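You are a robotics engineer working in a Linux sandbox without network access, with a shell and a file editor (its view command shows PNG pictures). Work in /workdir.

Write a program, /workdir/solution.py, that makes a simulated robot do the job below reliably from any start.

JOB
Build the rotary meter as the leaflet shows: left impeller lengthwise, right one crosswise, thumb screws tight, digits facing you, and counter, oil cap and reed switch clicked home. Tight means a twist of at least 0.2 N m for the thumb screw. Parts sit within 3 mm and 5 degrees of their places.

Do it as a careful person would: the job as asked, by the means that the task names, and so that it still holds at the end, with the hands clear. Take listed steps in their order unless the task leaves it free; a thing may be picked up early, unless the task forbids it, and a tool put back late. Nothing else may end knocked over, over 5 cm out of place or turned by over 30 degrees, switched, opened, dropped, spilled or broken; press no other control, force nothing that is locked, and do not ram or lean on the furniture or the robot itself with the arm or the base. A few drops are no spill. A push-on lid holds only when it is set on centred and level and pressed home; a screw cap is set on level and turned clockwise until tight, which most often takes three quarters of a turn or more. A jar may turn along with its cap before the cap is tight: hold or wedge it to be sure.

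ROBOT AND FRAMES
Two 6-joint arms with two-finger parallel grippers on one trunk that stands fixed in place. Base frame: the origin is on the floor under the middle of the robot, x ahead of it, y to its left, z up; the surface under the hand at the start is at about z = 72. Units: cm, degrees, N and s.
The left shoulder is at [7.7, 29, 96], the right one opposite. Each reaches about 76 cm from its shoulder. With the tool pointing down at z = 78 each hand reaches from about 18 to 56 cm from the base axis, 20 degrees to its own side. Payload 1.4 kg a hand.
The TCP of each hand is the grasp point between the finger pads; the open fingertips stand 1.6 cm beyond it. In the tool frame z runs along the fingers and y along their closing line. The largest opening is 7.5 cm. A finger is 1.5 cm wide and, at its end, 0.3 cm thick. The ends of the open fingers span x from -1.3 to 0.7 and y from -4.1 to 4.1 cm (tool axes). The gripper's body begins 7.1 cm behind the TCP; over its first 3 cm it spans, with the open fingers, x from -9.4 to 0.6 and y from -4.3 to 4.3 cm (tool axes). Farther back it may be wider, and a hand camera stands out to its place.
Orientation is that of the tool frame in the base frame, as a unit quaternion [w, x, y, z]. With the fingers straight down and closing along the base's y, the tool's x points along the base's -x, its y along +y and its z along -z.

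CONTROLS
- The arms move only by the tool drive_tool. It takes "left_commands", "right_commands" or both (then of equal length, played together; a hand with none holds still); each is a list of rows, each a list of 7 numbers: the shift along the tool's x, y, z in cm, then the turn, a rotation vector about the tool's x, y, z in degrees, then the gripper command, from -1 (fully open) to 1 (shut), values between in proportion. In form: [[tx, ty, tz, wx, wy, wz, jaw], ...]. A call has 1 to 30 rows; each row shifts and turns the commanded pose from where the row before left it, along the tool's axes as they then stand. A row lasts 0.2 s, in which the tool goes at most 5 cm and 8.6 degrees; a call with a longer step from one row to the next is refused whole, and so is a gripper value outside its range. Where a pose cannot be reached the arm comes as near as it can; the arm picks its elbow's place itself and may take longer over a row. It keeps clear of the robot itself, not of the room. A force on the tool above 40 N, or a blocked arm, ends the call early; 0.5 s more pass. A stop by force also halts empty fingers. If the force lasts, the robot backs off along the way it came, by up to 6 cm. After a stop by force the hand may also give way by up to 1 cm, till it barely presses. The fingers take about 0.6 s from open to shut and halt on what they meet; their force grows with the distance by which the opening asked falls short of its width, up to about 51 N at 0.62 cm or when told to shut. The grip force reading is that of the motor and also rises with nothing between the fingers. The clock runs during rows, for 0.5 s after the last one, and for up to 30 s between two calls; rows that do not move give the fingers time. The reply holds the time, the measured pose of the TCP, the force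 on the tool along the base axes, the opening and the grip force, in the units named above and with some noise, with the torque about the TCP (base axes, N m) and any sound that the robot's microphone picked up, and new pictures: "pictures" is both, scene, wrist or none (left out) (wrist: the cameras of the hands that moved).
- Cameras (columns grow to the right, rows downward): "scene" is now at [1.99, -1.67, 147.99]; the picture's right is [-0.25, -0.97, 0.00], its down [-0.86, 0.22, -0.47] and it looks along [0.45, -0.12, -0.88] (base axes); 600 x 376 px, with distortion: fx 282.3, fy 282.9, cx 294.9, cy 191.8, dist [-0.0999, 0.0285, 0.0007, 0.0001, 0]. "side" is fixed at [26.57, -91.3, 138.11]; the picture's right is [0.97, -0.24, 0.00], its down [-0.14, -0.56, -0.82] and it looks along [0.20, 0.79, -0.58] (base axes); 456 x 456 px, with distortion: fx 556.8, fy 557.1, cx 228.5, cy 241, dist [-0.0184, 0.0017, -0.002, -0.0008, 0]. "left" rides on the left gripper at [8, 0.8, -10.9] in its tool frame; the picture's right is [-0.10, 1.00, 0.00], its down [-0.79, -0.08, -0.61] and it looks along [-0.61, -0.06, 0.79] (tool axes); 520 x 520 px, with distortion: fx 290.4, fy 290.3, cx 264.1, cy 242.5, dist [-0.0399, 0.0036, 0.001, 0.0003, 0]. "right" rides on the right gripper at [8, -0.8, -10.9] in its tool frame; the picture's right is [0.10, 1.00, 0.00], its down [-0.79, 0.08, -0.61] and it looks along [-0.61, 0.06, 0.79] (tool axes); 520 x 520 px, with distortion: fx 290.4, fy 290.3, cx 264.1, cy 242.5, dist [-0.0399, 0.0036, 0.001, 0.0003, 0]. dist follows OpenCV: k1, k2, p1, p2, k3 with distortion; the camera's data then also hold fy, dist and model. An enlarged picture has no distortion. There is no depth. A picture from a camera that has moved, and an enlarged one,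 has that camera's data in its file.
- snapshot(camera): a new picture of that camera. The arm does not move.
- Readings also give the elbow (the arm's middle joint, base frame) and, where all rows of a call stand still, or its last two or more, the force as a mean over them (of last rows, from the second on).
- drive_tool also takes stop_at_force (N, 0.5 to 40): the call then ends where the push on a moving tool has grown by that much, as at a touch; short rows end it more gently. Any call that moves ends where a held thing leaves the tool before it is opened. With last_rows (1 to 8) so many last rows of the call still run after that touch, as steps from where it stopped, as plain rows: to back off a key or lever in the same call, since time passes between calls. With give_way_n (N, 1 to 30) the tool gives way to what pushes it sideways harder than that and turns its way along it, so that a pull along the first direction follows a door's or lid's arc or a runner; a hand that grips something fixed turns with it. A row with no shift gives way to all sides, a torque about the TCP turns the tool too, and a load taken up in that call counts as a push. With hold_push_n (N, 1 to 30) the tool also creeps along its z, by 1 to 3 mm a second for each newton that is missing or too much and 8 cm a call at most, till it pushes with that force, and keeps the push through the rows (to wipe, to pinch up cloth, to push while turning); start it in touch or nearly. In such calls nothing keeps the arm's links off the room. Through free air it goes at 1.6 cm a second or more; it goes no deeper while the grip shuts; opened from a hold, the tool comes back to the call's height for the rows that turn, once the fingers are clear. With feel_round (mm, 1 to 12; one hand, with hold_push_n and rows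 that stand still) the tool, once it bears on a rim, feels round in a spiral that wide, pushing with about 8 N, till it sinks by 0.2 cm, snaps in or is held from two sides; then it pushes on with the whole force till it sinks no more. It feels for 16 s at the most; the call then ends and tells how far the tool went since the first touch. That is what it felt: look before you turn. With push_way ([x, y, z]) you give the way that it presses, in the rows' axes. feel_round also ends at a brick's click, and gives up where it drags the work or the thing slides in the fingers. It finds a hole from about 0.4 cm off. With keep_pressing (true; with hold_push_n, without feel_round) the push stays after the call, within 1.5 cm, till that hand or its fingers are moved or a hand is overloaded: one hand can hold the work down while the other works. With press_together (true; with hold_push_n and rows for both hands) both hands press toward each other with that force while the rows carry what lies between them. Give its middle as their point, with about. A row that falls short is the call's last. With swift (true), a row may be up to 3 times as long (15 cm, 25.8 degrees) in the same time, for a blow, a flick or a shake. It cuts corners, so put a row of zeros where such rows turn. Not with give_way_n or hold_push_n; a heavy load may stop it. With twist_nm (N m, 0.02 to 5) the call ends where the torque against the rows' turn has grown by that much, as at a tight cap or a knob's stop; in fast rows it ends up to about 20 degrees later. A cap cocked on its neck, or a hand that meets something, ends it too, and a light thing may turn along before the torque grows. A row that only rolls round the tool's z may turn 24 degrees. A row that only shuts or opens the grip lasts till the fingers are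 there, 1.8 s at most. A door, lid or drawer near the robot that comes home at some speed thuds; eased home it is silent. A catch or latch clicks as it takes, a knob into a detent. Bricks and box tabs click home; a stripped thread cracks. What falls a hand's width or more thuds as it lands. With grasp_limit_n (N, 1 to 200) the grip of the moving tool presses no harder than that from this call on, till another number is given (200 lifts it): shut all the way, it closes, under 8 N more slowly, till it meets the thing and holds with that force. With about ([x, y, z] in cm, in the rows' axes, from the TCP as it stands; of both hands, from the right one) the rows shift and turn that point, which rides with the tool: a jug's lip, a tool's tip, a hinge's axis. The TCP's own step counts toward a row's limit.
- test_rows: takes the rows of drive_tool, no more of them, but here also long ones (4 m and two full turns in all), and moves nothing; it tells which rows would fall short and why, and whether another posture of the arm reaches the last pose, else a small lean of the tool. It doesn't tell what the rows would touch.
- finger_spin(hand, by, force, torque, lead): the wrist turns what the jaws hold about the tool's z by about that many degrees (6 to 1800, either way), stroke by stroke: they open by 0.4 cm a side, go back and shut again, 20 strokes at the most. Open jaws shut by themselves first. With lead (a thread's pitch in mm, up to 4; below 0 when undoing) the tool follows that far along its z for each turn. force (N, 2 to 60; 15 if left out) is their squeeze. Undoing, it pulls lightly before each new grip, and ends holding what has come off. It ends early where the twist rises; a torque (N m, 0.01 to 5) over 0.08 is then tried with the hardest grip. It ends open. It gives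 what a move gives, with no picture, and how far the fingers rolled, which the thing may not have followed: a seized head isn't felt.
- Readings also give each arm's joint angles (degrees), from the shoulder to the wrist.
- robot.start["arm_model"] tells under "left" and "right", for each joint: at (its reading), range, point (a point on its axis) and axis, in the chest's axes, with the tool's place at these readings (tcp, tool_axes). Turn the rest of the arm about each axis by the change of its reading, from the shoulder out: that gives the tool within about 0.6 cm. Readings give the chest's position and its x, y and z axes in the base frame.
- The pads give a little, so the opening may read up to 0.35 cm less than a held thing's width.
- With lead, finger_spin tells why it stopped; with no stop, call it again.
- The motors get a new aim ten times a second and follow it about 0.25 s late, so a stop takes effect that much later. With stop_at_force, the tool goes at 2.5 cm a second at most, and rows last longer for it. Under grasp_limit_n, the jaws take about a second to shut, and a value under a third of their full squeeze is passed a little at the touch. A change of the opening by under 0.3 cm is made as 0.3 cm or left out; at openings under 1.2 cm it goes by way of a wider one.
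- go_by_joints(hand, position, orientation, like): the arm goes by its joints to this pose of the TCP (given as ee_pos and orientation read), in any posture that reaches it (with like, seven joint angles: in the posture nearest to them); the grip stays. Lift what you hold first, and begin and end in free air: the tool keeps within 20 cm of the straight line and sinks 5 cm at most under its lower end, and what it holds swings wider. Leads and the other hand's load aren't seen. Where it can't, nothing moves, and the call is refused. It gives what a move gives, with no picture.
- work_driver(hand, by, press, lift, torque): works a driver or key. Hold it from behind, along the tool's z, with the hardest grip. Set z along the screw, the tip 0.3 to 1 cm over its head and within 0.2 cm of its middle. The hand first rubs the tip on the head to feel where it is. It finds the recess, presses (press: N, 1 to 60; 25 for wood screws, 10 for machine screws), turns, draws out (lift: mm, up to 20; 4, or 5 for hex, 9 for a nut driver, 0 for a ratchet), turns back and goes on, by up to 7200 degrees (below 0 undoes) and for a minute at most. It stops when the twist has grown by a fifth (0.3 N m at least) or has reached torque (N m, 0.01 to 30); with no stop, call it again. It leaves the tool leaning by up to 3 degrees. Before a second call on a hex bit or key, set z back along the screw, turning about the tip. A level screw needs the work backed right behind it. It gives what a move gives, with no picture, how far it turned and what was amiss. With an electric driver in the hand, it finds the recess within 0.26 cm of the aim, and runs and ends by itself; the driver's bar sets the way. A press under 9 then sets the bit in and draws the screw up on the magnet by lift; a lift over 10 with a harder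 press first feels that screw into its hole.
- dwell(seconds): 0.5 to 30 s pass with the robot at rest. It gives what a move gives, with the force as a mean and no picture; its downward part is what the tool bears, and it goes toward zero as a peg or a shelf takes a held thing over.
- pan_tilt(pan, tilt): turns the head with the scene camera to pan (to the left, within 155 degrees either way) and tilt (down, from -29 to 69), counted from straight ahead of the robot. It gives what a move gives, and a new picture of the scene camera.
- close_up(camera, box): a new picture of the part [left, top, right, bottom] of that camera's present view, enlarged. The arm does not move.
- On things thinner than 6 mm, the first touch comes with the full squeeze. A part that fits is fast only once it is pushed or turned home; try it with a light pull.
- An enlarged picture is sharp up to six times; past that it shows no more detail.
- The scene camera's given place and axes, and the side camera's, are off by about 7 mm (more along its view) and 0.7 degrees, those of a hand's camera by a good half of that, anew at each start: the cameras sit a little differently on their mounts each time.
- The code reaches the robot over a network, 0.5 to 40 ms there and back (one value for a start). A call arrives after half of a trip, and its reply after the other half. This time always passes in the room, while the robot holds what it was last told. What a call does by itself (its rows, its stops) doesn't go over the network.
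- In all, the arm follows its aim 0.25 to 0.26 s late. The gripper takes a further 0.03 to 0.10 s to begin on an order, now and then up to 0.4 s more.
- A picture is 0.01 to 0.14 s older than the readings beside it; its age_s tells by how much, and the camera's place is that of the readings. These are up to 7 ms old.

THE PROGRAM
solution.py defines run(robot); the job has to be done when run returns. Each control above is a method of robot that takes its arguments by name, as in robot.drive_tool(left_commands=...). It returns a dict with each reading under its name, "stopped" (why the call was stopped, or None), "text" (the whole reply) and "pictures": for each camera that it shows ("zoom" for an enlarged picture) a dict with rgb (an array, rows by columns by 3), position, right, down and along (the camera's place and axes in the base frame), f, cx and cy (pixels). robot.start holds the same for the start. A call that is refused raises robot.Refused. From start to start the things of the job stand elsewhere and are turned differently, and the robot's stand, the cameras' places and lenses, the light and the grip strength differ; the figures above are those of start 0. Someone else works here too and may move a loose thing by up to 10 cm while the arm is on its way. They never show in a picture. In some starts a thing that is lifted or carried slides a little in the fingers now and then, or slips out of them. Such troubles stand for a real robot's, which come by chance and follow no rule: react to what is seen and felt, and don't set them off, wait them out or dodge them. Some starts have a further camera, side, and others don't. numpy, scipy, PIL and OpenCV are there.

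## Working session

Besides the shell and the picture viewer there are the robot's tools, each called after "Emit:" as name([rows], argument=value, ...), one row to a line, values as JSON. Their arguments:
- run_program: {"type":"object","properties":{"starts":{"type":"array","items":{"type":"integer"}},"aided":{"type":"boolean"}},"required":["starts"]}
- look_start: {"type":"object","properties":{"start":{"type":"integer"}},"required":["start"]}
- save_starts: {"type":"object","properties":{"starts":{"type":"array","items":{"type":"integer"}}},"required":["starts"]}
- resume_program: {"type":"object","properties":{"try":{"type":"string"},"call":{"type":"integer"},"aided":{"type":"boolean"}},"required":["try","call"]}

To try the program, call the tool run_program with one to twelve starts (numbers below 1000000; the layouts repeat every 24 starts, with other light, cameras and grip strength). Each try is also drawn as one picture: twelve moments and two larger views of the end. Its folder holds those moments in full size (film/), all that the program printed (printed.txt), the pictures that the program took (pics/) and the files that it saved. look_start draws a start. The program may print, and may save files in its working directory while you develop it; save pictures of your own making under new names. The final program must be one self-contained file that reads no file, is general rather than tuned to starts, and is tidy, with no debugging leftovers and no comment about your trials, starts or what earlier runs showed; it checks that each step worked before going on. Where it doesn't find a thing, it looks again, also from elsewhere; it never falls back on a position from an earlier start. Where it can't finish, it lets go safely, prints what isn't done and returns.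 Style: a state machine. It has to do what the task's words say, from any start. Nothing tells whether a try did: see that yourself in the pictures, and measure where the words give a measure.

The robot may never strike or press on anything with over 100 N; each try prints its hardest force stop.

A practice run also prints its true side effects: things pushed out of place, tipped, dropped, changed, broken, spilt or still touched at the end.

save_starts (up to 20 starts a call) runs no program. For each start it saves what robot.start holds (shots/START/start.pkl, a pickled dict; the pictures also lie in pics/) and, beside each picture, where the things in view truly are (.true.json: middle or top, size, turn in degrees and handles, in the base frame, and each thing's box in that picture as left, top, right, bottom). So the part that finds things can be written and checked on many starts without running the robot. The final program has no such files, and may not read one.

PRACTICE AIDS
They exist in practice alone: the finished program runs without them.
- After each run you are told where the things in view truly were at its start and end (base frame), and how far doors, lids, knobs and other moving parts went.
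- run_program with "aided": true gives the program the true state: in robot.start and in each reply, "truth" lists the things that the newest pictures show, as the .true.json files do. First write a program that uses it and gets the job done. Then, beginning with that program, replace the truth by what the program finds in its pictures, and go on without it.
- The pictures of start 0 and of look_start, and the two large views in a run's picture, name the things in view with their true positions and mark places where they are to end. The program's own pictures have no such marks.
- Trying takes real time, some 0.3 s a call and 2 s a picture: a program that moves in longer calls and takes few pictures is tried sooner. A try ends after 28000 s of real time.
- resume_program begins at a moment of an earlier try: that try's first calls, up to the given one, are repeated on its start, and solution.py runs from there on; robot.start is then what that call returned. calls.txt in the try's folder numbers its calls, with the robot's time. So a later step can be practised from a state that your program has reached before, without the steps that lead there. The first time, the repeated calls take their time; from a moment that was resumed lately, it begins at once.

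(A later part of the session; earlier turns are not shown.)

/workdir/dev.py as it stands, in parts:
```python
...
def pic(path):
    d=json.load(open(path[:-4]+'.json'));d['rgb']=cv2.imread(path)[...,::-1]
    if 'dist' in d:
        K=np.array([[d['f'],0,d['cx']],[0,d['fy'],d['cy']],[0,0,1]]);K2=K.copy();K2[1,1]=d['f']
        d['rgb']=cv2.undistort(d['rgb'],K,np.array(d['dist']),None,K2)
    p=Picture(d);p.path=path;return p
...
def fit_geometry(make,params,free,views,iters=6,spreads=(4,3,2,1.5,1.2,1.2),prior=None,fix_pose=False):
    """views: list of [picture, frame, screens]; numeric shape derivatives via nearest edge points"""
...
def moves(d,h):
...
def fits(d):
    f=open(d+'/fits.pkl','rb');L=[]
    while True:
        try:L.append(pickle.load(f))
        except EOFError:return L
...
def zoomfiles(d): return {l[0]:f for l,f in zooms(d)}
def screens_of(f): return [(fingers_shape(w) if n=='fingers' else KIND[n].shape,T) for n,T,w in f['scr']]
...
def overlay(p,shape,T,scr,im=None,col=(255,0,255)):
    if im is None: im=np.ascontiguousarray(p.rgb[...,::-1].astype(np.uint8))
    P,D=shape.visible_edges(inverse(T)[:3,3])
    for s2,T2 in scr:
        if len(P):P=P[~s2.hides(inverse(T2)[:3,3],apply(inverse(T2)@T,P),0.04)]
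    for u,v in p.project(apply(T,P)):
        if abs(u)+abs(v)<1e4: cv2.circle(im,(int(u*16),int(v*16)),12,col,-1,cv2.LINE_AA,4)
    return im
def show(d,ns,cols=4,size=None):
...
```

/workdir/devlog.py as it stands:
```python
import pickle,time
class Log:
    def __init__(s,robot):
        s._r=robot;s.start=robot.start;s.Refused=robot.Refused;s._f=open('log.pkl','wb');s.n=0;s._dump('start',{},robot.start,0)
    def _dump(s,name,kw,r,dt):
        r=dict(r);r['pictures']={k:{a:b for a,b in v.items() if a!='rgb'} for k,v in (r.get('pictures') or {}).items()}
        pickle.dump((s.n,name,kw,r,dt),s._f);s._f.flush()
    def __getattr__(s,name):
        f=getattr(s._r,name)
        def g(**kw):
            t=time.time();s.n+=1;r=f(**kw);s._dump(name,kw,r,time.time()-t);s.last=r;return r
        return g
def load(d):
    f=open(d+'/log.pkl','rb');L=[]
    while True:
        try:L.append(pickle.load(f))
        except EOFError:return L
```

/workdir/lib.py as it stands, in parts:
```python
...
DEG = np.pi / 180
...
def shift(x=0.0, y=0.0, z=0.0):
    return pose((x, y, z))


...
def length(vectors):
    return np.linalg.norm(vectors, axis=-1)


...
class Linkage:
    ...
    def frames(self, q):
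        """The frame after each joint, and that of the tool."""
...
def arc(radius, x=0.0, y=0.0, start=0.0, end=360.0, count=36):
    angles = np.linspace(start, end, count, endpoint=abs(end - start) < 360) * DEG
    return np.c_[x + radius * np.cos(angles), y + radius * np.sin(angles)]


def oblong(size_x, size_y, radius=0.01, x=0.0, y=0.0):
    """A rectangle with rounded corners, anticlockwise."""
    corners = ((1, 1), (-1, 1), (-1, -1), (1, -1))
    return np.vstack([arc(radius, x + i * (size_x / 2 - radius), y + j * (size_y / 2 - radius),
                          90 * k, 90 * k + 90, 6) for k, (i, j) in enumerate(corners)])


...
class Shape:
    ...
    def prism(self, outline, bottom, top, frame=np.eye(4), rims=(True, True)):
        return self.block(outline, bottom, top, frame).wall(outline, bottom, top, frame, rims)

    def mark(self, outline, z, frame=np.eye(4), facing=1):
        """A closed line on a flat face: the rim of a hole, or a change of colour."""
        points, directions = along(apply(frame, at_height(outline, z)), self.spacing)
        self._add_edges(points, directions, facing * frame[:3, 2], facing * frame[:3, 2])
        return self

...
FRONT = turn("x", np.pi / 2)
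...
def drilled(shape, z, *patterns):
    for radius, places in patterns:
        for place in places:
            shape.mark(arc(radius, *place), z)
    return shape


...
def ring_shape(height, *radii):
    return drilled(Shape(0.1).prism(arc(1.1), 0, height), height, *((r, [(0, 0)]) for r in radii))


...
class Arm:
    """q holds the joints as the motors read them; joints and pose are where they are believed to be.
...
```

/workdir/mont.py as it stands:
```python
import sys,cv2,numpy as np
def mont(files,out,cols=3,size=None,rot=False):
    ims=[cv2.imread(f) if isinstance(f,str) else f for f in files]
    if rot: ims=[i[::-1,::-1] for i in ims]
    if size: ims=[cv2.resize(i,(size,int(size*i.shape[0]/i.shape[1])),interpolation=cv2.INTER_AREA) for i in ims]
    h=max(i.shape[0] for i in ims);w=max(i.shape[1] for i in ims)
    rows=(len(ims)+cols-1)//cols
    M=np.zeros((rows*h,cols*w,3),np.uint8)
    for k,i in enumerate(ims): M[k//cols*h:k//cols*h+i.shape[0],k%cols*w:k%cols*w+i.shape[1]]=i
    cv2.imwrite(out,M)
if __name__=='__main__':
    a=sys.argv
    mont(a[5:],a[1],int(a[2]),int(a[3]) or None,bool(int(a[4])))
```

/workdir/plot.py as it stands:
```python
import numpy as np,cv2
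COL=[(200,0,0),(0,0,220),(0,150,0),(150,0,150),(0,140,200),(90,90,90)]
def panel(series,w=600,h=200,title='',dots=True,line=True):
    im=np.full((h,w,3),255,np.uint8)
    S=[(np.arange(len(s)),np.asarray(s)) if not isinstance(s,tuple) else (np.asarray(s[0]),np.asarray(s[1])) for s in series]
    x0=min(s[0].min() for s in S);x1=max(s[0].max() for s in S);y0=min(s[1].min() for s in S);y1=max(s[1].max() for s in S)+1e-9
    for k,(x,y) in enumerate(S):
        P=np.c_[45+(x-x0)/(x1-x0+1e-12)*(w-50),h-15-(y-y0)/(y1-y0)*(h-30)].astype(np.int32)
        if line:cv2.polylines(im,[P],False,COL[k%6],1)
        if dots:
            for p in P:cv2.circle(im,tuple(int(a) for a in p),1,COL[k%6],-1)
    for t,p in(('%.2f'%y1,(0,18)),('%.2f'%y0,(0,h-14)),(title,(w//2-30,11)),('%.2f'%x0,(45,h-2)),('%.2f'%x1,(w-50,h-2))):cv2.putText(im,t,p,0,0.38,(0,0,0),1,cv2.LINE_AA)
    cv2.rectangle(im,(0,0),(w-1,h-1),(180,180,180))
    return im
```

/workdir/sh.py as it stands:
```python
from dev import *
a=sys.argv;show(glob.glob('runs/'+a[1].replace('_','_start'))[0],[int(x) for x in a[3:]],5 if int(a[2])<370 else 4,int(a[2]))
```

```bash
cd /workdir && awk '/spin with/{f=1} f' runs/014_start0/out.txt | grep -v "^left_\|^right_\|chest\|head pan" | sed -n 7,12p | cut -c1-250;  cat runs/014_start0/out.txt | awk '/PLAN counter/{f=1} f' | grep -v "^   #.*[^J]$\|arc\|view\|near\|down\|lift\|hover\|low\|dip\|relax\|open\|cover" | cut -c1-170 | sed 's/belief/b/;s/in body//'; ./py sh.py 014_0 350 151 154 160 162 165 166 
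```

```text
 down #208 t693 [-0.13 -0.1  -0.94  0.39  1.82 -0.49] F [-2.3, -3.2, -1.6] w 3.58  
   #209 right thumb screw m0.14 n293 s3.6 [ 0.34  0.29 -0.02 -2.52  2.48 -1.24] REJ
   arc [-0.04 -0.03  0.01  1.09  0.86 -0.5 ]
 dip #210 t695 [-0.05 -0.04  0.23  1.2   0.67 -0.59] F [1.8, 0.6, 0.1] w 3.58  
t: 698.7
fingers rolled: 0.0
PLAN counter cost 0.95 right pitch 8 h [0. 0. 2.] [ -21.44   24.01  134.84   22.9     7.29 -103.55] [26.31 47.53 63.39 62.43 -3.4  26.73]
   square [ 1.67 -1.5   0.  ]
 shut #231 t726 [ 0.01  0.09  0.11  0.39 -0.03  0.21] F [-0.6, 0.2, 0.4] w 4.54  
   TRUTH counter  [ 31.5 -15.4   4.5] foot 2.6 yaw -8 tilt 2 b [ 32.07 -15.6    4.51] yaw -7.9
   in hand [-0.04  0.01 -0.07 -0.65 -0.37 -0.42]
   TRUTH counter  [-1.7  0.2 14.8] foot 13.0 yaw -90 tilt 1 b [-1.7   0.19 14.84] yaw -90.0
 DIP #239 t740 [-0.08 -0.04  0.27  0.28 -0.62  0.07] F [-4.85, -2.23, 1.67] w 4.54  
   TRUTH counter  [-1.7  0.1 13.7] foot 11.8 yaw -90 tilt 1 b [-1.68  0.11 13.66] yaw -90.0
 BLOCKED #240 t740 [-0.09 -0.08  0.24  0.2  -0.61  0.04] F [-4.85, -2.23, 1.67] w 4.54  
   TRUTH counter  [-1.7  0.3 14.4] foot 12.6 yaw -90 tilt 1 b [-1.7   0.2  14.45] yaw -90.0
 DIP #257 t759 [-0.04 -0.08  0.18  0.52 -0.53 -0.11] F [-2.84, -0.94, 2.33] w 4.54  
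   TRUTH counter  [-1.7  0.1 13.7] foot 11.9 yaw -90 tilt 1 b [-1.63  0.1  13.74] yaw -89.9
 BLOCKED #258 t759 [-0.08 -0.01  0.16  0.53 -0.5  -0.06] F [-2.84, -0.94, 2.33] w 4.54  
   TRUTH counter  [-1.7  0.  13.8] foot 12.0 yaw -90 tilt 1 b [-1.66 -0.   13.82] yaw -90.0
 DIP #265 t766 [-0.21 -0.04  0.17  0.53 -0.2  -0.08] F [-4.42, -1.8, 2.56] w 4.54  
   TRUTH counter  [-1.7  0.3 13.8] foot 11.9 yaw -90 tilt 1 b [-1.7   0.23 13.75] yaw -89.9
 BLOCKED #266 t766 [-0.23 -0.08  0.15  0.45 -0.14 -0.08] F [-4.42, -1.8, 2.56] w 4.54  
   TRUTH counter  [-1.7  0.3 14.6] foot 12.7 yaw -90 tilt 1 b [-1.64  0.21 14.71] yaw -89.9
 DIP #270 t771 [ 0.04 -0.16  0.62  0.3  -1.09 -0.11] F [-1.74, -0.99, 2.08] w 4.54  
 in #271 t772 [ 0.02 -0.11 -0.17  0.42 -1.08 -0.08] F [-1.19, -0.73, 3.24] w 4.54  
   TRUTH counter  [-1.7  0.2 13.2] foot 11.4 yaw -90 tilt 1 b [-1.72  0.01 13.27] yaw -89.9
 press 5 #272 t774 [-0.05 -0.15 -0.18  0.31 -0.9  -0.08] F [5.59, 2.96, 12.04] w 4.54  
   TRUTH counter  [-1.7  0.2 13.2] foot 11.4 yaw -90 tilt 1 b [-1.76  0.08 13.28] yaw -89.9
 press 10 #273 t776 [-0.05 -0.16 -0.11  0.24 -0.79 -0.07] F [2.24, 1.73, 15.06] w 4.54  
   TRUTH counter  [-1.7  0.2 13.2] foot 11.4 yaw -90 tilt 1 b [-1.77  0.07 13.21] yaw -89.9
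 press 15 #274 t778 [-0.08 -0.17 -0.03  0.06 -0.74 -0.02] F [0.21, -0.75, 19.62] w 4.54  ['heard: snap']
   TRUTH counter  [-1.8  0.1 13.1] foot 11.3 yaw -90 tilt 1 b [-1.77  0.1  13.13] yaw -90.0
 press 20 #275 t780 [-0.02 -0.33 -0.04 -0.04 -0.77 -0.2 ] F [-1.31, -1.63, 23.64] w 4.54  
   TRUTH counter  [-1.8  0.1 13.1] foot 11.3 yaw -90 tilt 1 b [-1.93  0.04 13.14] yaw -89.8
 press 28 #276 t782 [ 0.25 -0.24  0.56  0.32 -1.55 -0.23] F [-0.2, -0.77, 30.13] w 4.54  
   TRUTH counter  [-1.8  0.1 13.1] foot 11.3 yaw -90 tilt 1 b [-1.85 -0.2  12.54] yaw -89.8
   TRUTH counter  [-1.7  0.1 13.1] foot 11.3 yaw -90 tilt 0 b [-1.7   0.09 13.19] yaw -90.2
PLAN oil cap cost 0.80 right pitch 0 h [0.  0.  1.2] [ 30.26  33.57 121.86  24.57   0.    15.26] [16.57 42.02 75.73 62.29 -0.01 97.17]
 shut #291 t802 [ 0.07  0.    0.12 -0.77 -1.23 -1.3 ] F [-0.1, 0.4, 0.7] w 1.66  
   TRUTH oil cap  [  4.3 -16.8   3.5] foot 2.6 yaw 25 tilt 1 b [  4.17 -16.94   3.39] yaw 24.2
   in hand [-0.02  0.03 -0.08  0.82 -1.06  1.15]
   TRUTH oil cap  [ 2.4  1.6 13.8] foot 12.8 yaw -70 tilt 1 b [ 2.48  1.45 13.83] yaw -70.4
 DIP #302 t818 [ 0.01 -0.06  0.71  0.1  -0.74  0.33] F [-2.58, -1.53, 2.86] w 1.66  
 in #303 t820 [ 0.02 -0.01 -0.14  0.22 -0.79  0.36] F [-6.33, -2.16, 2.47] w 1.66  
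   TRUTH oil cap  [ 2.3  1.4 12.3] foot 11.4 yaw -70 tilt 1 b [ 2.49  1.29 12.28] yaw -70.4
 press 5 #304 t822 [-0.02 -0.09 -0.17  0.15 -0.72  0.29] F [0.43, 0.0, 7.61] w 1.66  
   TRUTH oil cap  [ 2.3  1.4 12.3] foot 11.4 yaw -70 tilt 1 b [ 2.4   1.33 12.31] yaw -70.3
 press 10 #305 t824 [-0.04 -0.1  -0.08  0.13 -0.63  0.31] F [0.62, 0.6, 13.54] w 1.66  ['heard: snap']
   TRUTH oil cap  [ 2.4  1.4 12.2] foot 11.3 yaw -70 tilt 1 b [ 2.4   1.35 12.22] yaw -70.3
 press 15 #306 t826 [-0.04 -0.09 -0.06  0.03 -0.72  0.36] F [1.32, -0.11, 18.63] w 1.66  
   TRUTH oil cap  [ 2.4  1.4 12.2] foot 11.3 yaw -69 tilt 0 b [ 2.41  1.35 12.2 ] yaw -70.4
 press 20 #307 t827 [ 0.15 -0.14  0.05  0.11 -1.    0.23] F [-0.58, -0.28, 22.56] w 1.66  
   TRUTH oil cap  [ 2.4  1.4 12.2] foot 11.3 yaw -68 tilt 0 b [ 2.36  1.16 12.09] yaw -70.2
 press 28 #308 t830 [ 0.34 -0.21  0.53  0.15 -1.67  0.14] F [1.84, -0.03, 29.25] w 1.66  
   TRUTH oil cap  [ 2.4  1.4 12.2] foot 11.3 yaw -68 tilt 0 b [ 2.29  0.98 11.61] yaw -70.1
   TRUTH oil cap  [ 2.4  1.4 12.2] foot 11.3 yaw -68 tilt 0 b [ 2.44  1.29 12.33] yaw -70.4
PLAN reed switch cost 0.84 right pitch 22 h [0.  0.  2.8] [42.99 45.87 93.79 18.   -2.67  6.46] [27.03 31.76 84.26 41.55  0.93 -2.25]
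 shut #323 t853 [-0.03  0.04 -0.08  1.01 -1.27 -1.26] F [-0.4, 1.3, 0.2] w 1.36  
   TRUTH reed switch  [-12.   -6.2   4.2] foot 2.2 yaw -144 tilt 0 b [-11.97  -6.58   4.23] yaw -144.7
   in hand [ 0.03  0.01  0.1   0.7  -1.92  1.26]
   TRUTH reed switch  [-1.7  1.  17.3] foot 15.3 yaw -149 tilt 1 b [-1.58  0.73 17.52] yaw -149.8
 DIP #334 t867 [-0.02  0.03 -0.11 -0.5  -0.18 -0.2 ] F [-5.21, -3.28, 4.82] w 1.36  
   TRUTH reed switch  [-1.7  0.9 16.9] foot 14.8 yaw -149 tilt 1 b [-1.56  0.66 17.05] yaw -149.6
 BLOCKED #335 t867 [-0.05  0.02 -0.15 -0.6  -0.15 -0.36] F [-5.21, -3.28, 4.82] w 1.36  
   TRUTH reed switch  [-1.8  1.  17.7] foot 15.7 yaw -149 tilt 1 b [-1.67  0.75 17.88] yaw -149.6
 DIP #341 t872 [ 0.03 -0.1  -0.07 -0.74 -0.49 -0.43] F [-8.19, -4.54, 4.56] w 1.36  
   TRUTH reed switch  [-1.8  0.9 16.8] foot 14.8 yaw -149 tilt 1 b [-1.63  0.63 17.01] yaw -149.5
 BLOCKED #342 t872 [-0.02 -0.05 -0.11 -0.71 -0.44 -0.45] F [-8.19, -4.54, 4.56] w 1.36  
   TRUTH reed switch  [-1.8  0.9 17.1] foot 15.1 yaw -149 tilt 1 b [-1.63  0.65 17.27] yaw -149.4
 DIP #348 t878 [ 0.01  0.   -0.04 -0.58 -0.57 -0.56] F [-6.94, -3.71, 3.81] w 1.36  
   TRUTH reed switch  [-1.8  0.8 16.8] foot 14.8 yaw -149 tilt 1 b [-1.62  0.62 16.98] yaw -149.4
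 BLOCKED #349 t878 [-0.   -0.05 -0.08 -0.64 -0.54 -0.61] F [-6.94, -3.71, 3.81] w 1.36  
   TRUTH reed switch  [-1.7  1.  17.4] foot 15.3 yaw -149 tilt 1 b [-1.59  0.75 17.52] yaw -149.4
 DIP #355 t884 [-0.07  0.05 -0.09 -0.33 -0.34 -0.57] F [-6.92, -3.63, 4.25] w 1.36  
   TRUTH reed switch  [-1.7  0.9 16.9] foot 14.8 yaw -149 tilt 1 b [-1.56  0.68 17.03] yaw -149.4
 BLOCKED #356 t884 [-0.06  0.02 -0.13 -0.39 -0.34 -0.61] F [-6.92, -3.63, 4.25] w 1.36  
 in #357 t886 [-0.07 -0.02 -1.52 -0.45 -0.43 -0.64] F [-8.24, -4.65, 7.61] w 1.36  
   TRUTH reed switch  [-1.7  0.9 16.9] foot 14.8 yaw -149 tilt 1 b [-1.6   0.68 17.02] yaw -149.4
 shake #358 t891 [ 0.11  0.01 -0.54 -0.28 -1.53 -0.75] F [0.5, 0.77, 7.07] w 1.36  
   TRUTH reed switch  [-1.7  0.6 15.8] foot 13.8 yaw -149 tilt 3 b [-1.58  0.54 16.04] yaw -149.2
 press 5 #359 t892 [ 0.09  0.01 -0.53 -0.3  -1.46 -0.73] F [1.15, 0.92, 8.91] w 1.36  
   TRUTH reed switch  [-1.7  0.6 15.8] foot 13.8 yaw -149 tilt 3 b [-1.58  0.56 16.03] yaw -149.3
 press 10 #360 t894 [ 0.12 -0.04 -0.51 -0.34 -1.48 -0.79] F [-1.31, -0.69, 11.79] w 1.36  
   TRUTH reed switch  [-1.7  0.6 15.8] foot 13.8 yaw -149 tilt 3 b [-1.63  0.53 16.01] yaw -149.2
 press 15 #361 t896 [ 0.13 -0.11 -0.41 -0.35 -1.46 -0.85] F [0.05, 0.79, 18.88] w 1.36  ['heard: snap']
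   TRUTH reed switch  [-1.8  0.6 15.7] foot 13.7 yaw -149 tilt 3 b [-1.69  0.52 15.91] yaw -149.1
 press 20 #362 t898 [ 0.23 -0.06 -0.31 -0.24 -1.73 -0.84] F [-3.33, -1.78, 22.93] w 1.36  
   TRUTH reed switch  [-1.8  0.6 15.7] foot 13.7 yaw -149 tilt 3 b [-1.65  0.43 15.8 ] yaw -149.1
 press 28 #363 t900 [ 0.41 -0.11  0.2  -0.09 -2.28 -0.96] F [-0.01, 0.19, 28.52] w 1.36  
   TRUTH reed switch  [-1.8  0.6 15.7] foot 13.7 yaw -149 tilt 2 b [-1.7   0.27 15.3 ] yaw -149.0
   TRUTH reed switch  [-1.7  0.6 15.7] foot 13.7 yaw -149 tilt 0 b [-1.64  0.52 15.86] yaw -148.8
```

View /tmp/m.png

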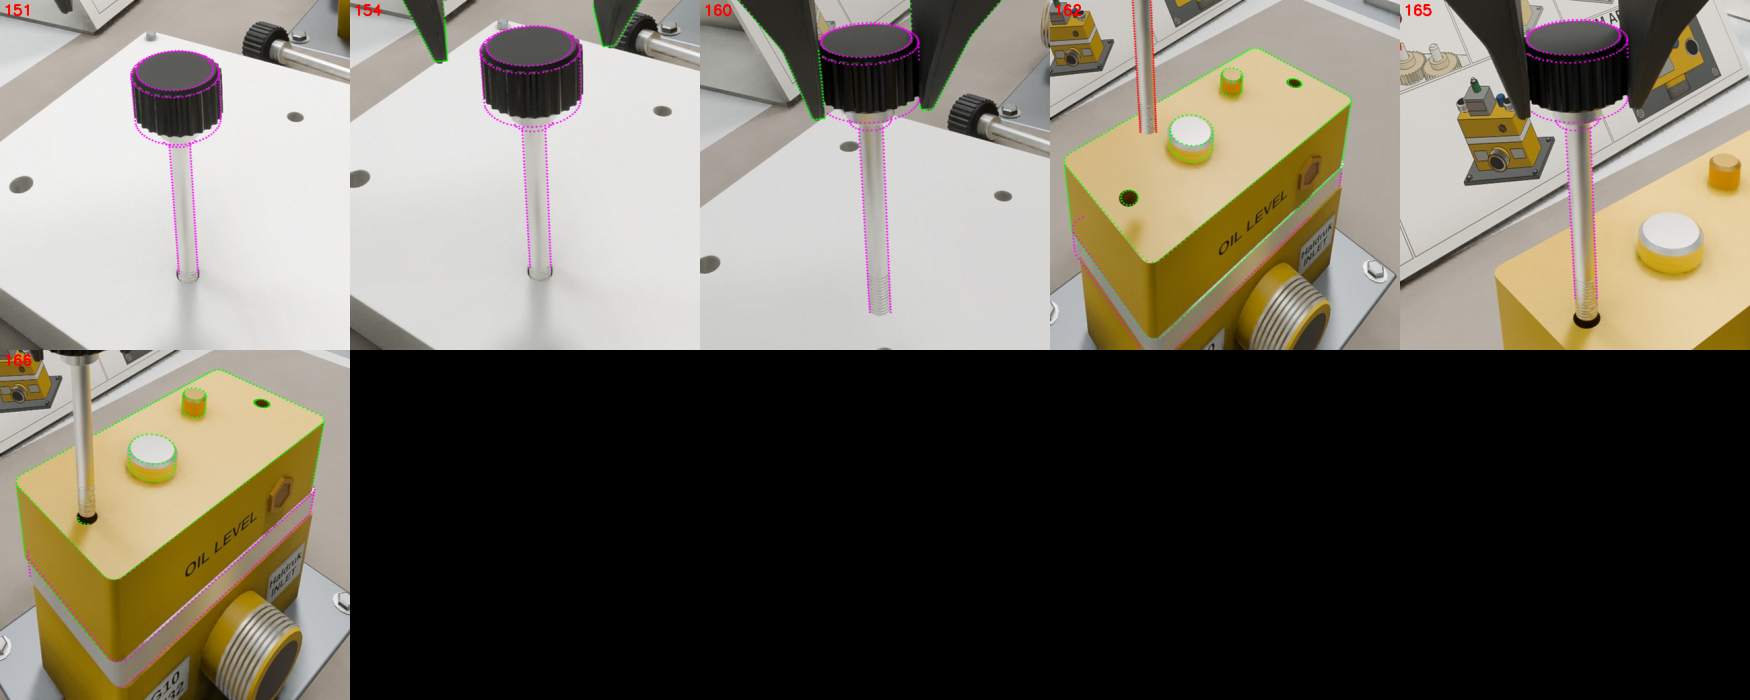

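```bash
cd /workdir && grep -A1 "^ relax #\(277\|309\|364\)" runs/014_start0/out.txt | cut -c1-120; grep -A8 "fingers rolled" runs/014_start0/out.txt | head -9 | cut -c1-200; cat > /tmp/g.py <<'E'
from dev import *
from plot import panel
R=[]
for di,d in enumerate(['runs/013_start0','runs/014_start0','runs/013_start21']):
  for hi,h in enumerate(('left','right')):
    M=moves(d,h)
    for m in M:
        A=m['A']
        if m['name']!='drive_tool' or len(A)<4: continue
        if abs(A[-2]-A[-3]).max()>1e-3 or abs(A[-1]-A[-2]).max()<.05: continue
        k=m['k'];fr=k.frames(m['q']*DEG);rad=lambda p:length(p[:2]-k.base[:2])
        for j in range(6):
            lead=A[-2,j]-A[-1,j]
            if abs(lead)<.25 or (m['q'][j]-m['q0'][j])*np.sign(lead)<.25 and abs(m['q'][j]-m['q0'][j])<3: continue
            R.append((di//2*2+hi,m['n'],j,np.sign(lead),A[-2,j]-m['q'][j],m['q'][j]-m['q0'][j],A[-1,j]-Arm.SAG[j]/DEG-m['q0'][j],rad(fr[2][:3,3]),rad(fr[3][:3,3]),rad(fr[4][:3,3]),rad(fr[6][:3,3]),len(A)))
R=np.array(R);ims=[]
for j in range(6):
    X=R[R[:,2]==j]
    x=X[:,9] if j in(0,1,4,5) else X[:,9]-X[:,7] if j==2 else X[:,9]-X[:,8]
    ims.append(panel([(x[X[:,0]==a],X[X[:,0]==a,4]) for a in range(4)],400,260,'j%d lag vs radius'%(j+1),line=False))
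    for sg in(1,-1):
        k=X[:,3]==sg;A=np.c_[np.ones(k.sum()),x[k]-np.median(x)];w=np.ones(k.sum())
        for i in range(10): c=np.linalg.lstsq(A*w[:,None],X[k,4]*w)[0];r=X[k,4]-A@c;w=1/np.sqrt(1+(r/.15)**2)
        print(j+1,sg,k.sum(),'x0 %.1f'%np.median(x),'lag %.2f slope %.3f'%tuple(c),'mad %.2f'%(1.48*np.median(abs(r))),[round(float(np.median(r[X[k,0]==a])),2) for a in range(4)],'small',np.median(r[abs(X[k,5])<1.5]).round(2))
mont(ims,'/tmp/m.png',3)
E
./py /tmp/g.py 2>/dev/null
```

```text
 relax #277 t783 [ 0.02 -0.18  0.02 -0.14 -0.57 -0.15] F [1.3, 0.2, 5.0] w 4.54  
 open #278 t784  F [4.7, 2.9, -0.3] w 5.55  
--
 relax #309 t831 [ 0.05 -0.13 -0.01  0.08 -0.83  0.29] F [-1.6, -0.6, 3.9] w 1.66  
 open #310 t832  F [-0.1, 0.0, -0.8] w 2.66  
--
 relax #364 t902 [ 0.18 -0.01 -0.37 -0.12 -1.64 -0.78] F [-0.9, -0.9, 3.5] w 1.36  
 open #365 t903  F [-0.8, -0.1, -1.2] w 2.37  
fingers rolled: 0.0
strokes: 0
stopped: the jaws are shut, and hold nothing
   #212 right head plate m0.87 n131 s1.7 [ 0.11  0.05 -0.07  0.1   0.06 -0.15] 
   #212 right gear cover m0.77 n325 s7.7 [ 0.15  0.18 -0.36 -0.11 -0.71 -0.42] REJ
   #212 right thumb screw m0.16 n242 s1.6 [ 0.12  0.07 -0.04 -1.39  0.83 -0.27] REJ
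   TRUTH thumb screw in body [-11.9   1.9   1.5] foot -0.2 yaw 74 tilt 95 belief [-2.29  3.53 14.82] yaw -70.0
t: 701.0
left_ee_pos: [16.96, 49.12, 101.45]
1 1 28 x0 44.9 lag 0.56 slope 0.001 mad 0.13 [0.05, -0.01, 0.12, -0.08] small 0.05
1 -1 33 x0 44.9 lag -0.44 slope 0.014 mad 0.15 [0.15, -0.06, 0.31, 0.03] small -0.06
2 1 130 x0 46.6 lag 1.61 slope 0.025 mad 0.18 [-0.06, 0.0, 0.09, -0.04] small -0.02
2 -1 80 x0 46.6 lag -2.34 slope -0.050 mad 0.38 [-0.03, 0.05, -0.19, -0.49] small -0.02
3 1 53 x0 26.3 lag 0.69 slope -0.025 mad 0.39 [-0.06, -0.0, 0.28, 0.02] small -0.2
3 -1 19 x0 26.3 lag -1.01 slope 0.053 mad 0.48 [-0.18, -0.24, 0.22, 0.36] small 0.39
4 1 107 x0 2.3 lag 0.93 slope -0.147 mad 0.44 [0.02, -0.09, 0.39, 0.18] small 0.14
4 -1 139 x0 2.3 lag -1.29 slope -0.107 mad 0.43 [-0.06, 0.04, 0.23, -0.32] small 0.02
5 1 82 x0 46.8 lag 1.26 slope -0.000 mad 0.22 [0.0, 0.02, 0.08, -0.13] small 0.02
5 -1 62 x0 46.8 lag -1.32 slope 0.001 mad 0.19 [-0.01, -0.0, -0.02, -0.01] small -0.02
6 1 30 x0 46.3 lag 0.85 slope 0.000 mad 0.15 [-0.09, 0.03, 0.31, -0.03] small -0.05
6 -1 39 x0 46.3 lag -0.92 slope 0.002 mad 0.16 [0.05, -0.05, -0.15, -0.04] small -0.06
```

View /tmp/m.png

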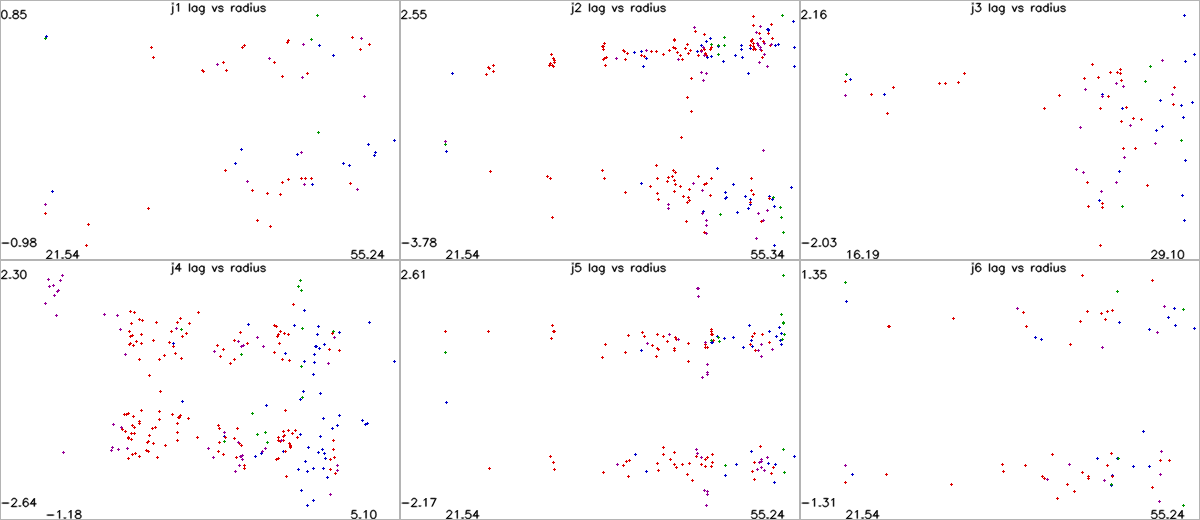

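```bash
cd /workdir
cat > /tmp/g.py <<'E'
from dev import *
d='runs/014_start0'
F=fits(d)
for nm in('thumb screw','counter','oil cap','reed switch','magnet coupling','gear cover'): print(nm,[(f['n'],round(float(f['match']),2)) for f in F if f['name']==nm][:9])
Z=zoomfiles(d);ims=[]
ns=[156,165]+[[f['n'] for f in F if f['name']==nm][k] for nm,k in(('counter',0),('counter',5),('oil cap',1),('reed switch',1),('magnet coupling',1),('gear cover',0))]
show(d,ns,4,440)
E
./py /tmp/g.py
```

```text
thumb screw [(151, 0.56), (154, 0.54), (156, 0.54), (160, 0.58), (162, 0.77), (165, 0.55), (172, 0.58), (174, 0.55), (179, 0.65)]
counter [(224, 0.68), (227, 0.63), (229, 0.62), (233, 0.56), (235, 0.61), (237, 0.58), (240, 0.61), (242, 0.57), (258, 0.61)]
oil cap [(282, 0.84), (284, 0.87), (286, 0.89), (293, 0.85), (295, 0.79), (297, 0.92), (312, 0.63)]
reed switch [(314, 0.72), (316, 0.73), (318, 0.7), (325, 0.64), (327, 0.64), (329, 0.64), (335, 0.66), (337, 0.61), (342, 0.66)]
magnet coupling [(85, 0.73), (87, 0.77), (89, 0.78), (92, 0.75), (94, 0.8), (96, 0.74), (101, 0.82), (103, 0.74), (115, 0.84)]
gear cover [(118, 0.73), (121, 0.72), (123, 0.7), (128, 0.72), (131, 0.68), (133, 0.69), (148, 0.4), (162, 0.62), (166, 0.79)]
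```

View /tmp/m.png

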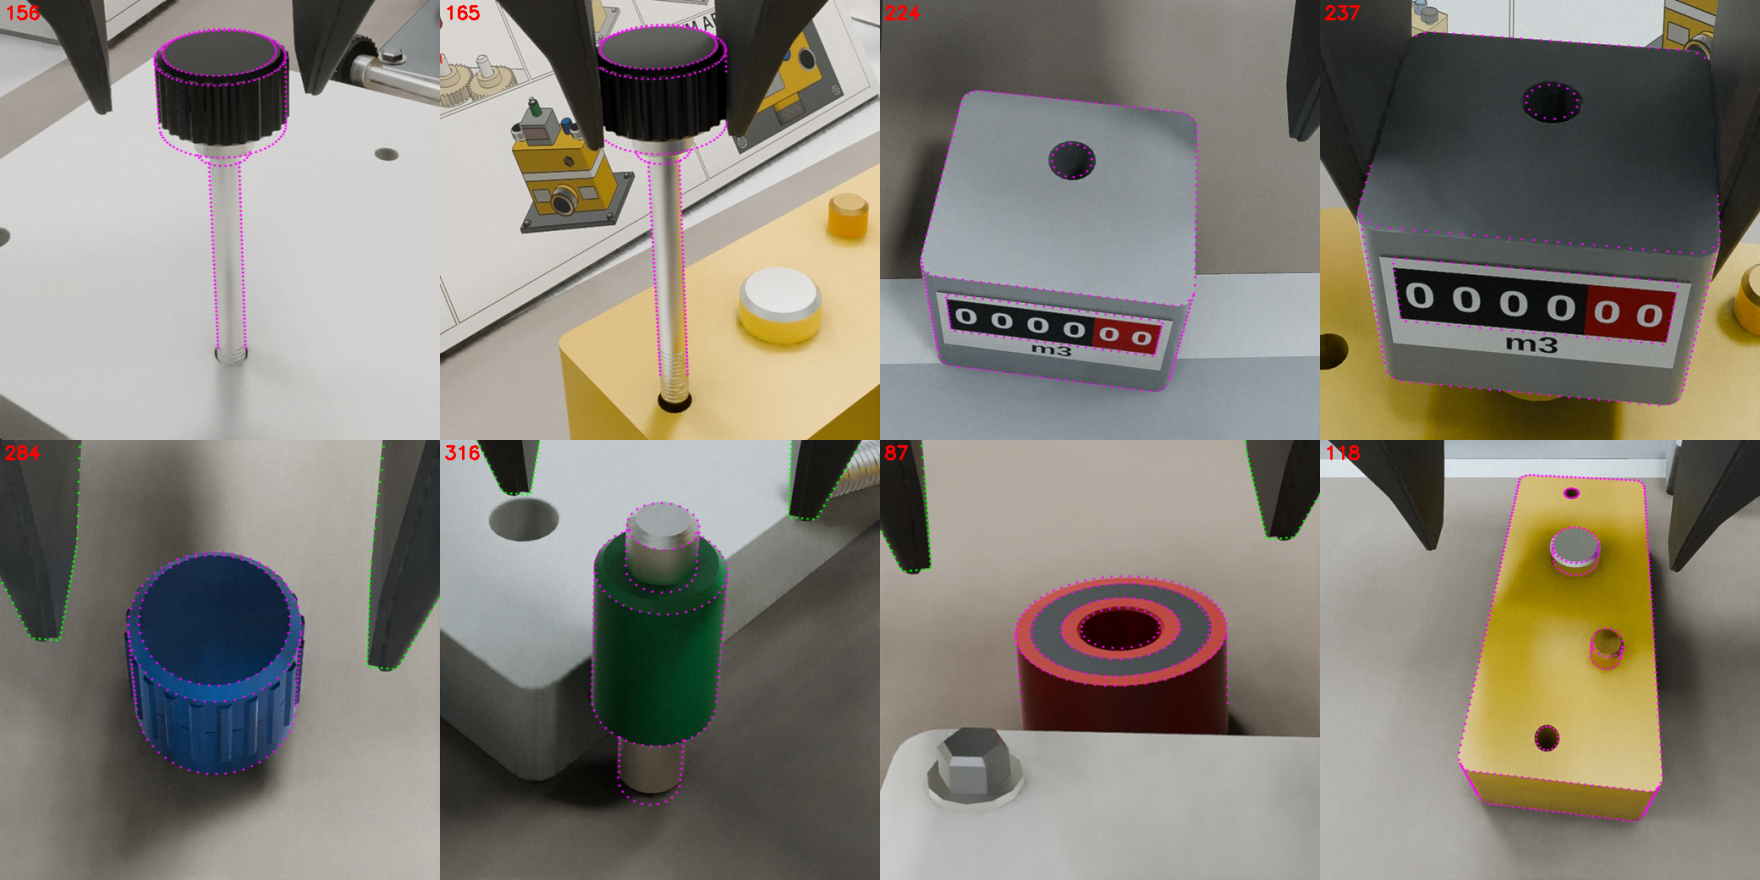

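```bash
cd /workdir && cat > /tmp/g.py <<'E'
from dev import *
d='runs/014_start0';F=fits(d)
def VV(nm,ns): return [[pic(zoomfiles(d)[f['n']]),f['frame'],screens_of(f),f['frame'],np.diag([0,0,0,1,1,1])*1e3] for f in F if f['name']==nm and f['n'] in ns]
def screw(R=1.2,k0=7.1,k1=8.2,rt=1.02,H=8.32,rc=.55,c0=6.5,r=.3,t=.1):
    shape = Shape(0.1).prism(arc(R), k0, k1).mark(arc(rt), H)
    return shape.prism(arc(rc), c0, k0, rims=(True, False)).prism(arc(r), t, c0, rims=(True, False))
def reed(R=.75,z0=1.4,z1=3.28,rt=.63,r1=.4,z2=3.9,r2=.3,r0=.4,t=.15):
    return Shape(.1).prism(arc(R),z0,z1).mark(arc(rt),3.4).prism(arc(r1),3.4,z2).mark(arc(r2),4).prism(arc(r0),t,z0,rims=(True,False))
def counter(rh=.45,y=.6,w=4.0,h=1.9,z=2.15,w2=3.65,h2=1.05,z2=2.4,rc=.36,d=2.02):
    return Shape(0.15).prism(oblong(4.6, 4.0, rc), 0, 3.6).mark(arc(rh, 0,y), 3.6).mark(oblong(w,h, y=z), d, FRONT).mark(oblong(w2,h2, y=z2), d, FRONT)
def cap(R=.9,z1=1.68,rt=.78): return Shape(0.1).prism(arc(R), 0, z1).mark(arc(rt), 1.8)
def cover(zb=4.68,rb=.78,zn=4.8,rn=.4,rh=.35,nx=2.5,ny=1.3,bx=-1.6,sx=5.3,sy=-.4,L=12.8,W=5.9):
    s=Shape().prism(oblong(L,W,.45), 0, 4).prism(arc(0.9, bx,0), 4, zb).mark(arc(rb,bx,0),4.8).prism(arc(0.5, nx,ny), 4, zn).mark(arc(rn,nx,ny),4.9)
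    return drilled(s,4,(rh,[(-sx,sy),(sx,sy)]))
def mag(a=.93,b=.62,c=.45,h=1.2): return ring_shape(h,a,b,c)
import inspect;ims=[]
for mk,nm,ns,fix in((screw,'thumb screw',(154,156,160,165,174),'R H'),(reed,'reed switch',(314,316,318,325,329),'R'),(counter,'counter',(224,227,229,233,237),'d'),(cap,'oil cap',(282,284,286,293,297),''),(cover,'gear cover',(118,121,128,162,166,212),'L'),(mag,'magnet coupling',(85,87,89,92,96,101),'')):
    P={k:v.default for k,v in inspect.signature(mk).parameters.items()};V=VV(nm,ns)
    fit_geometry(mk,P,[k for k in P if k not in fix.split()],V,8,(6,5,4,3,2,1.5,1.2))
    print('  dist change',[round(float(length(v[1][:3,3])-length(v[3][:3,3])),2) for v in V])
    for v in V[-2:-1]: ims.append(overlay(v[0],mk(**P),v[1],v[2])[::-1,::-1])
mont(ims[:3],'/tmp/m.png',3,500)
E
./py /tmp/g.py; python3 - <<'E'
import json,glob
S={}
for t in json.load(open(glob.glob('/workdir/shots/0/pics/*scene.true.json')[0])): S[t['name']]=t['size']
print(S)
E
```

```text
match 0.79 k0=7.081, k1=8.261, rt=1.064, rc=1.085, c0=7.007, r=0.288, t=0.484?
  dist change [-0.21, -0.18, -0.14, -0.12, -0.14]
match 0.60 z0=1.193, z1=3.244, rt=0.640, r1=0.397, z2=3.920, r2=0.318, r0=0.421, t=-0.122
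  dist change [0.34, 0.25, 0.3, 0.26, 0.19]
match 0.91 rh=0.436, y=0.610, w=4.021, h=2.022, z=2.080, w2=3.687, h2=1.154, z2=2.301, rc=0.281
  dist change [0.01, -0.0, -0.0, -0.01, 0.02]
match 0.82 R=0.920, z1=1.677, rt=0.794
  dist change [0.28, 0.25, 0.23, 0.23, 0.27]
match 0.82 zb=4.771, rb=0.856, zn=4.769, rn=0.437, rh=0.365, nx=2.497, ny=1.319, bx=-1.613, sx=5.299, sy=-0.402, W=5.905
  dist change [0.0, -0.0, -0.0, 0.17, -0.06, 0.0]
match 0.84 a=0.944, b=0.623, c=0.451, h=1.183
  dist change [-0.0, 0.01, 0.03, -0.09, -0.12, -0.06]Traceback (most recent call last):
  File "<stdin>", line 3, in <module>
TypeError: string indices must be integers, not 'str'
```

View /tmp/m.png

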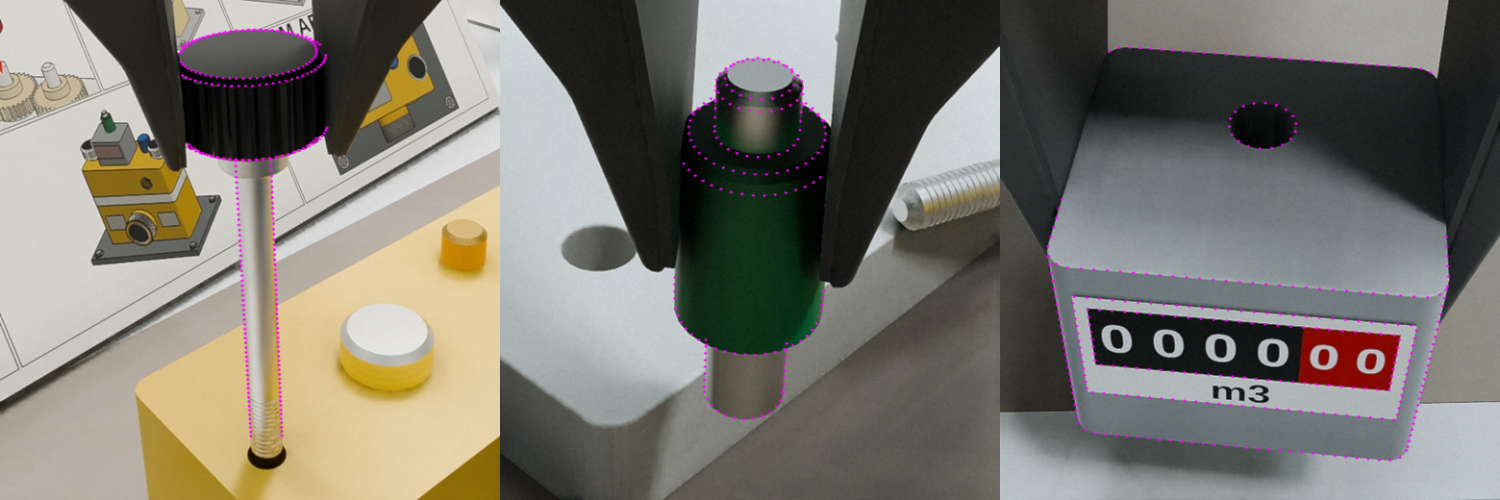

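```bash
cd /workdir && cat > /tmp/g2.py <<'E'
exec(open('/tmp/g.py').read().split('import inspect')[0])
import inspect;ims=[]
print({t['name']:t['size'] for t in load(d)[0][3]['truth']})
def VV(nm,ns,k): return [[pic(zoomfiles(d)[f['n']]),f['frame'],screens_of(f),f['frame'],np.diag([0,0,k*(f['n'] in ns[:3]),1,1,1])*1e4] for f in F if f['name']==nm and f['n'] in ns]
for mk,nm,ns,fix,P0 in((screw,'thumb screw',(154,156,160,165,174),'R H',dict(H=8.4,k1=8.3,k0=7.15,rt=1.06,c0=6.3,rc=.55,t=.1)),(reed,'reed switch',(314,316,318,325,329),'z0',dict(z0=1.2,t=.1,z1=3.25,R=.73)),(cap,'oil cap',(282,284,286,293,297),'',{})):
    P={k:v.default for k,v in inspect.signature(mk).parameters.items()};P.update(P0);V=VV(nm,ns,nm!='thumb screw')
    if nm=='thumb screw':
        for v in V: v[1]=v[1]@shift(z=-.1)
    fit_geometry(mk,P,[k for k in P if k not in fix.split()],V,8,(3,3,2,1.5,1.2))
    print('  dist change',[round(float(length(v[1][:3,3])-length(v[3][:3,3])),2) for v in V])
    for v in V[1:4:2]: ims.append(overlay(v[0],mk(**P),v[1],v[2])[::-1,::-1])
mont(ims[:4],'/tmp/m.png',4,480)
E
./py /tmp/g2.py
```

```text
{'impeller': [4.6, 2.3, 9.5], 'dowel pin': [0.8, 0.8, 3.6], 'ball bearing': [2.2, 2.2, 1.1], 'timing gear': [3.1, 3.1, 1.4], 'head plate': [12.8, 5.9, 1.4], 'magnet coupling': [2.2, 2.2, 1.2], 'gear cover': [12.8, 5.9, 4.9], 'thumb screw': [2.4, 2.4, 8.3], 'oil cap': [1.8, 1.8, 1.8], 'counter': [4.6, 4.0, 3.6], 'reed switch': [1.5, 1.5, 4.0]}
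match 0.79 k0=7.183, k1=8.318, rt=1.043, rc=0.565, c0=6.520, r=0.286, t=0.570?
  dist change [-0.16, -0.14, -0.16, -0.14, -0.16]
match 0.41 R=0.733, z1=3.242, rt=0.635, r1=0.400, z2=3.905, r2=0.300, r0=0.408, t=0.122
  dist change [0.02, 0.03, 0.02, 0.06, 0.03]
match 0.84 R=0.901, z1=1.678, rt=0.779
  dist change [0.0, 0.0, 0.0, 0.01, -0.01]
```

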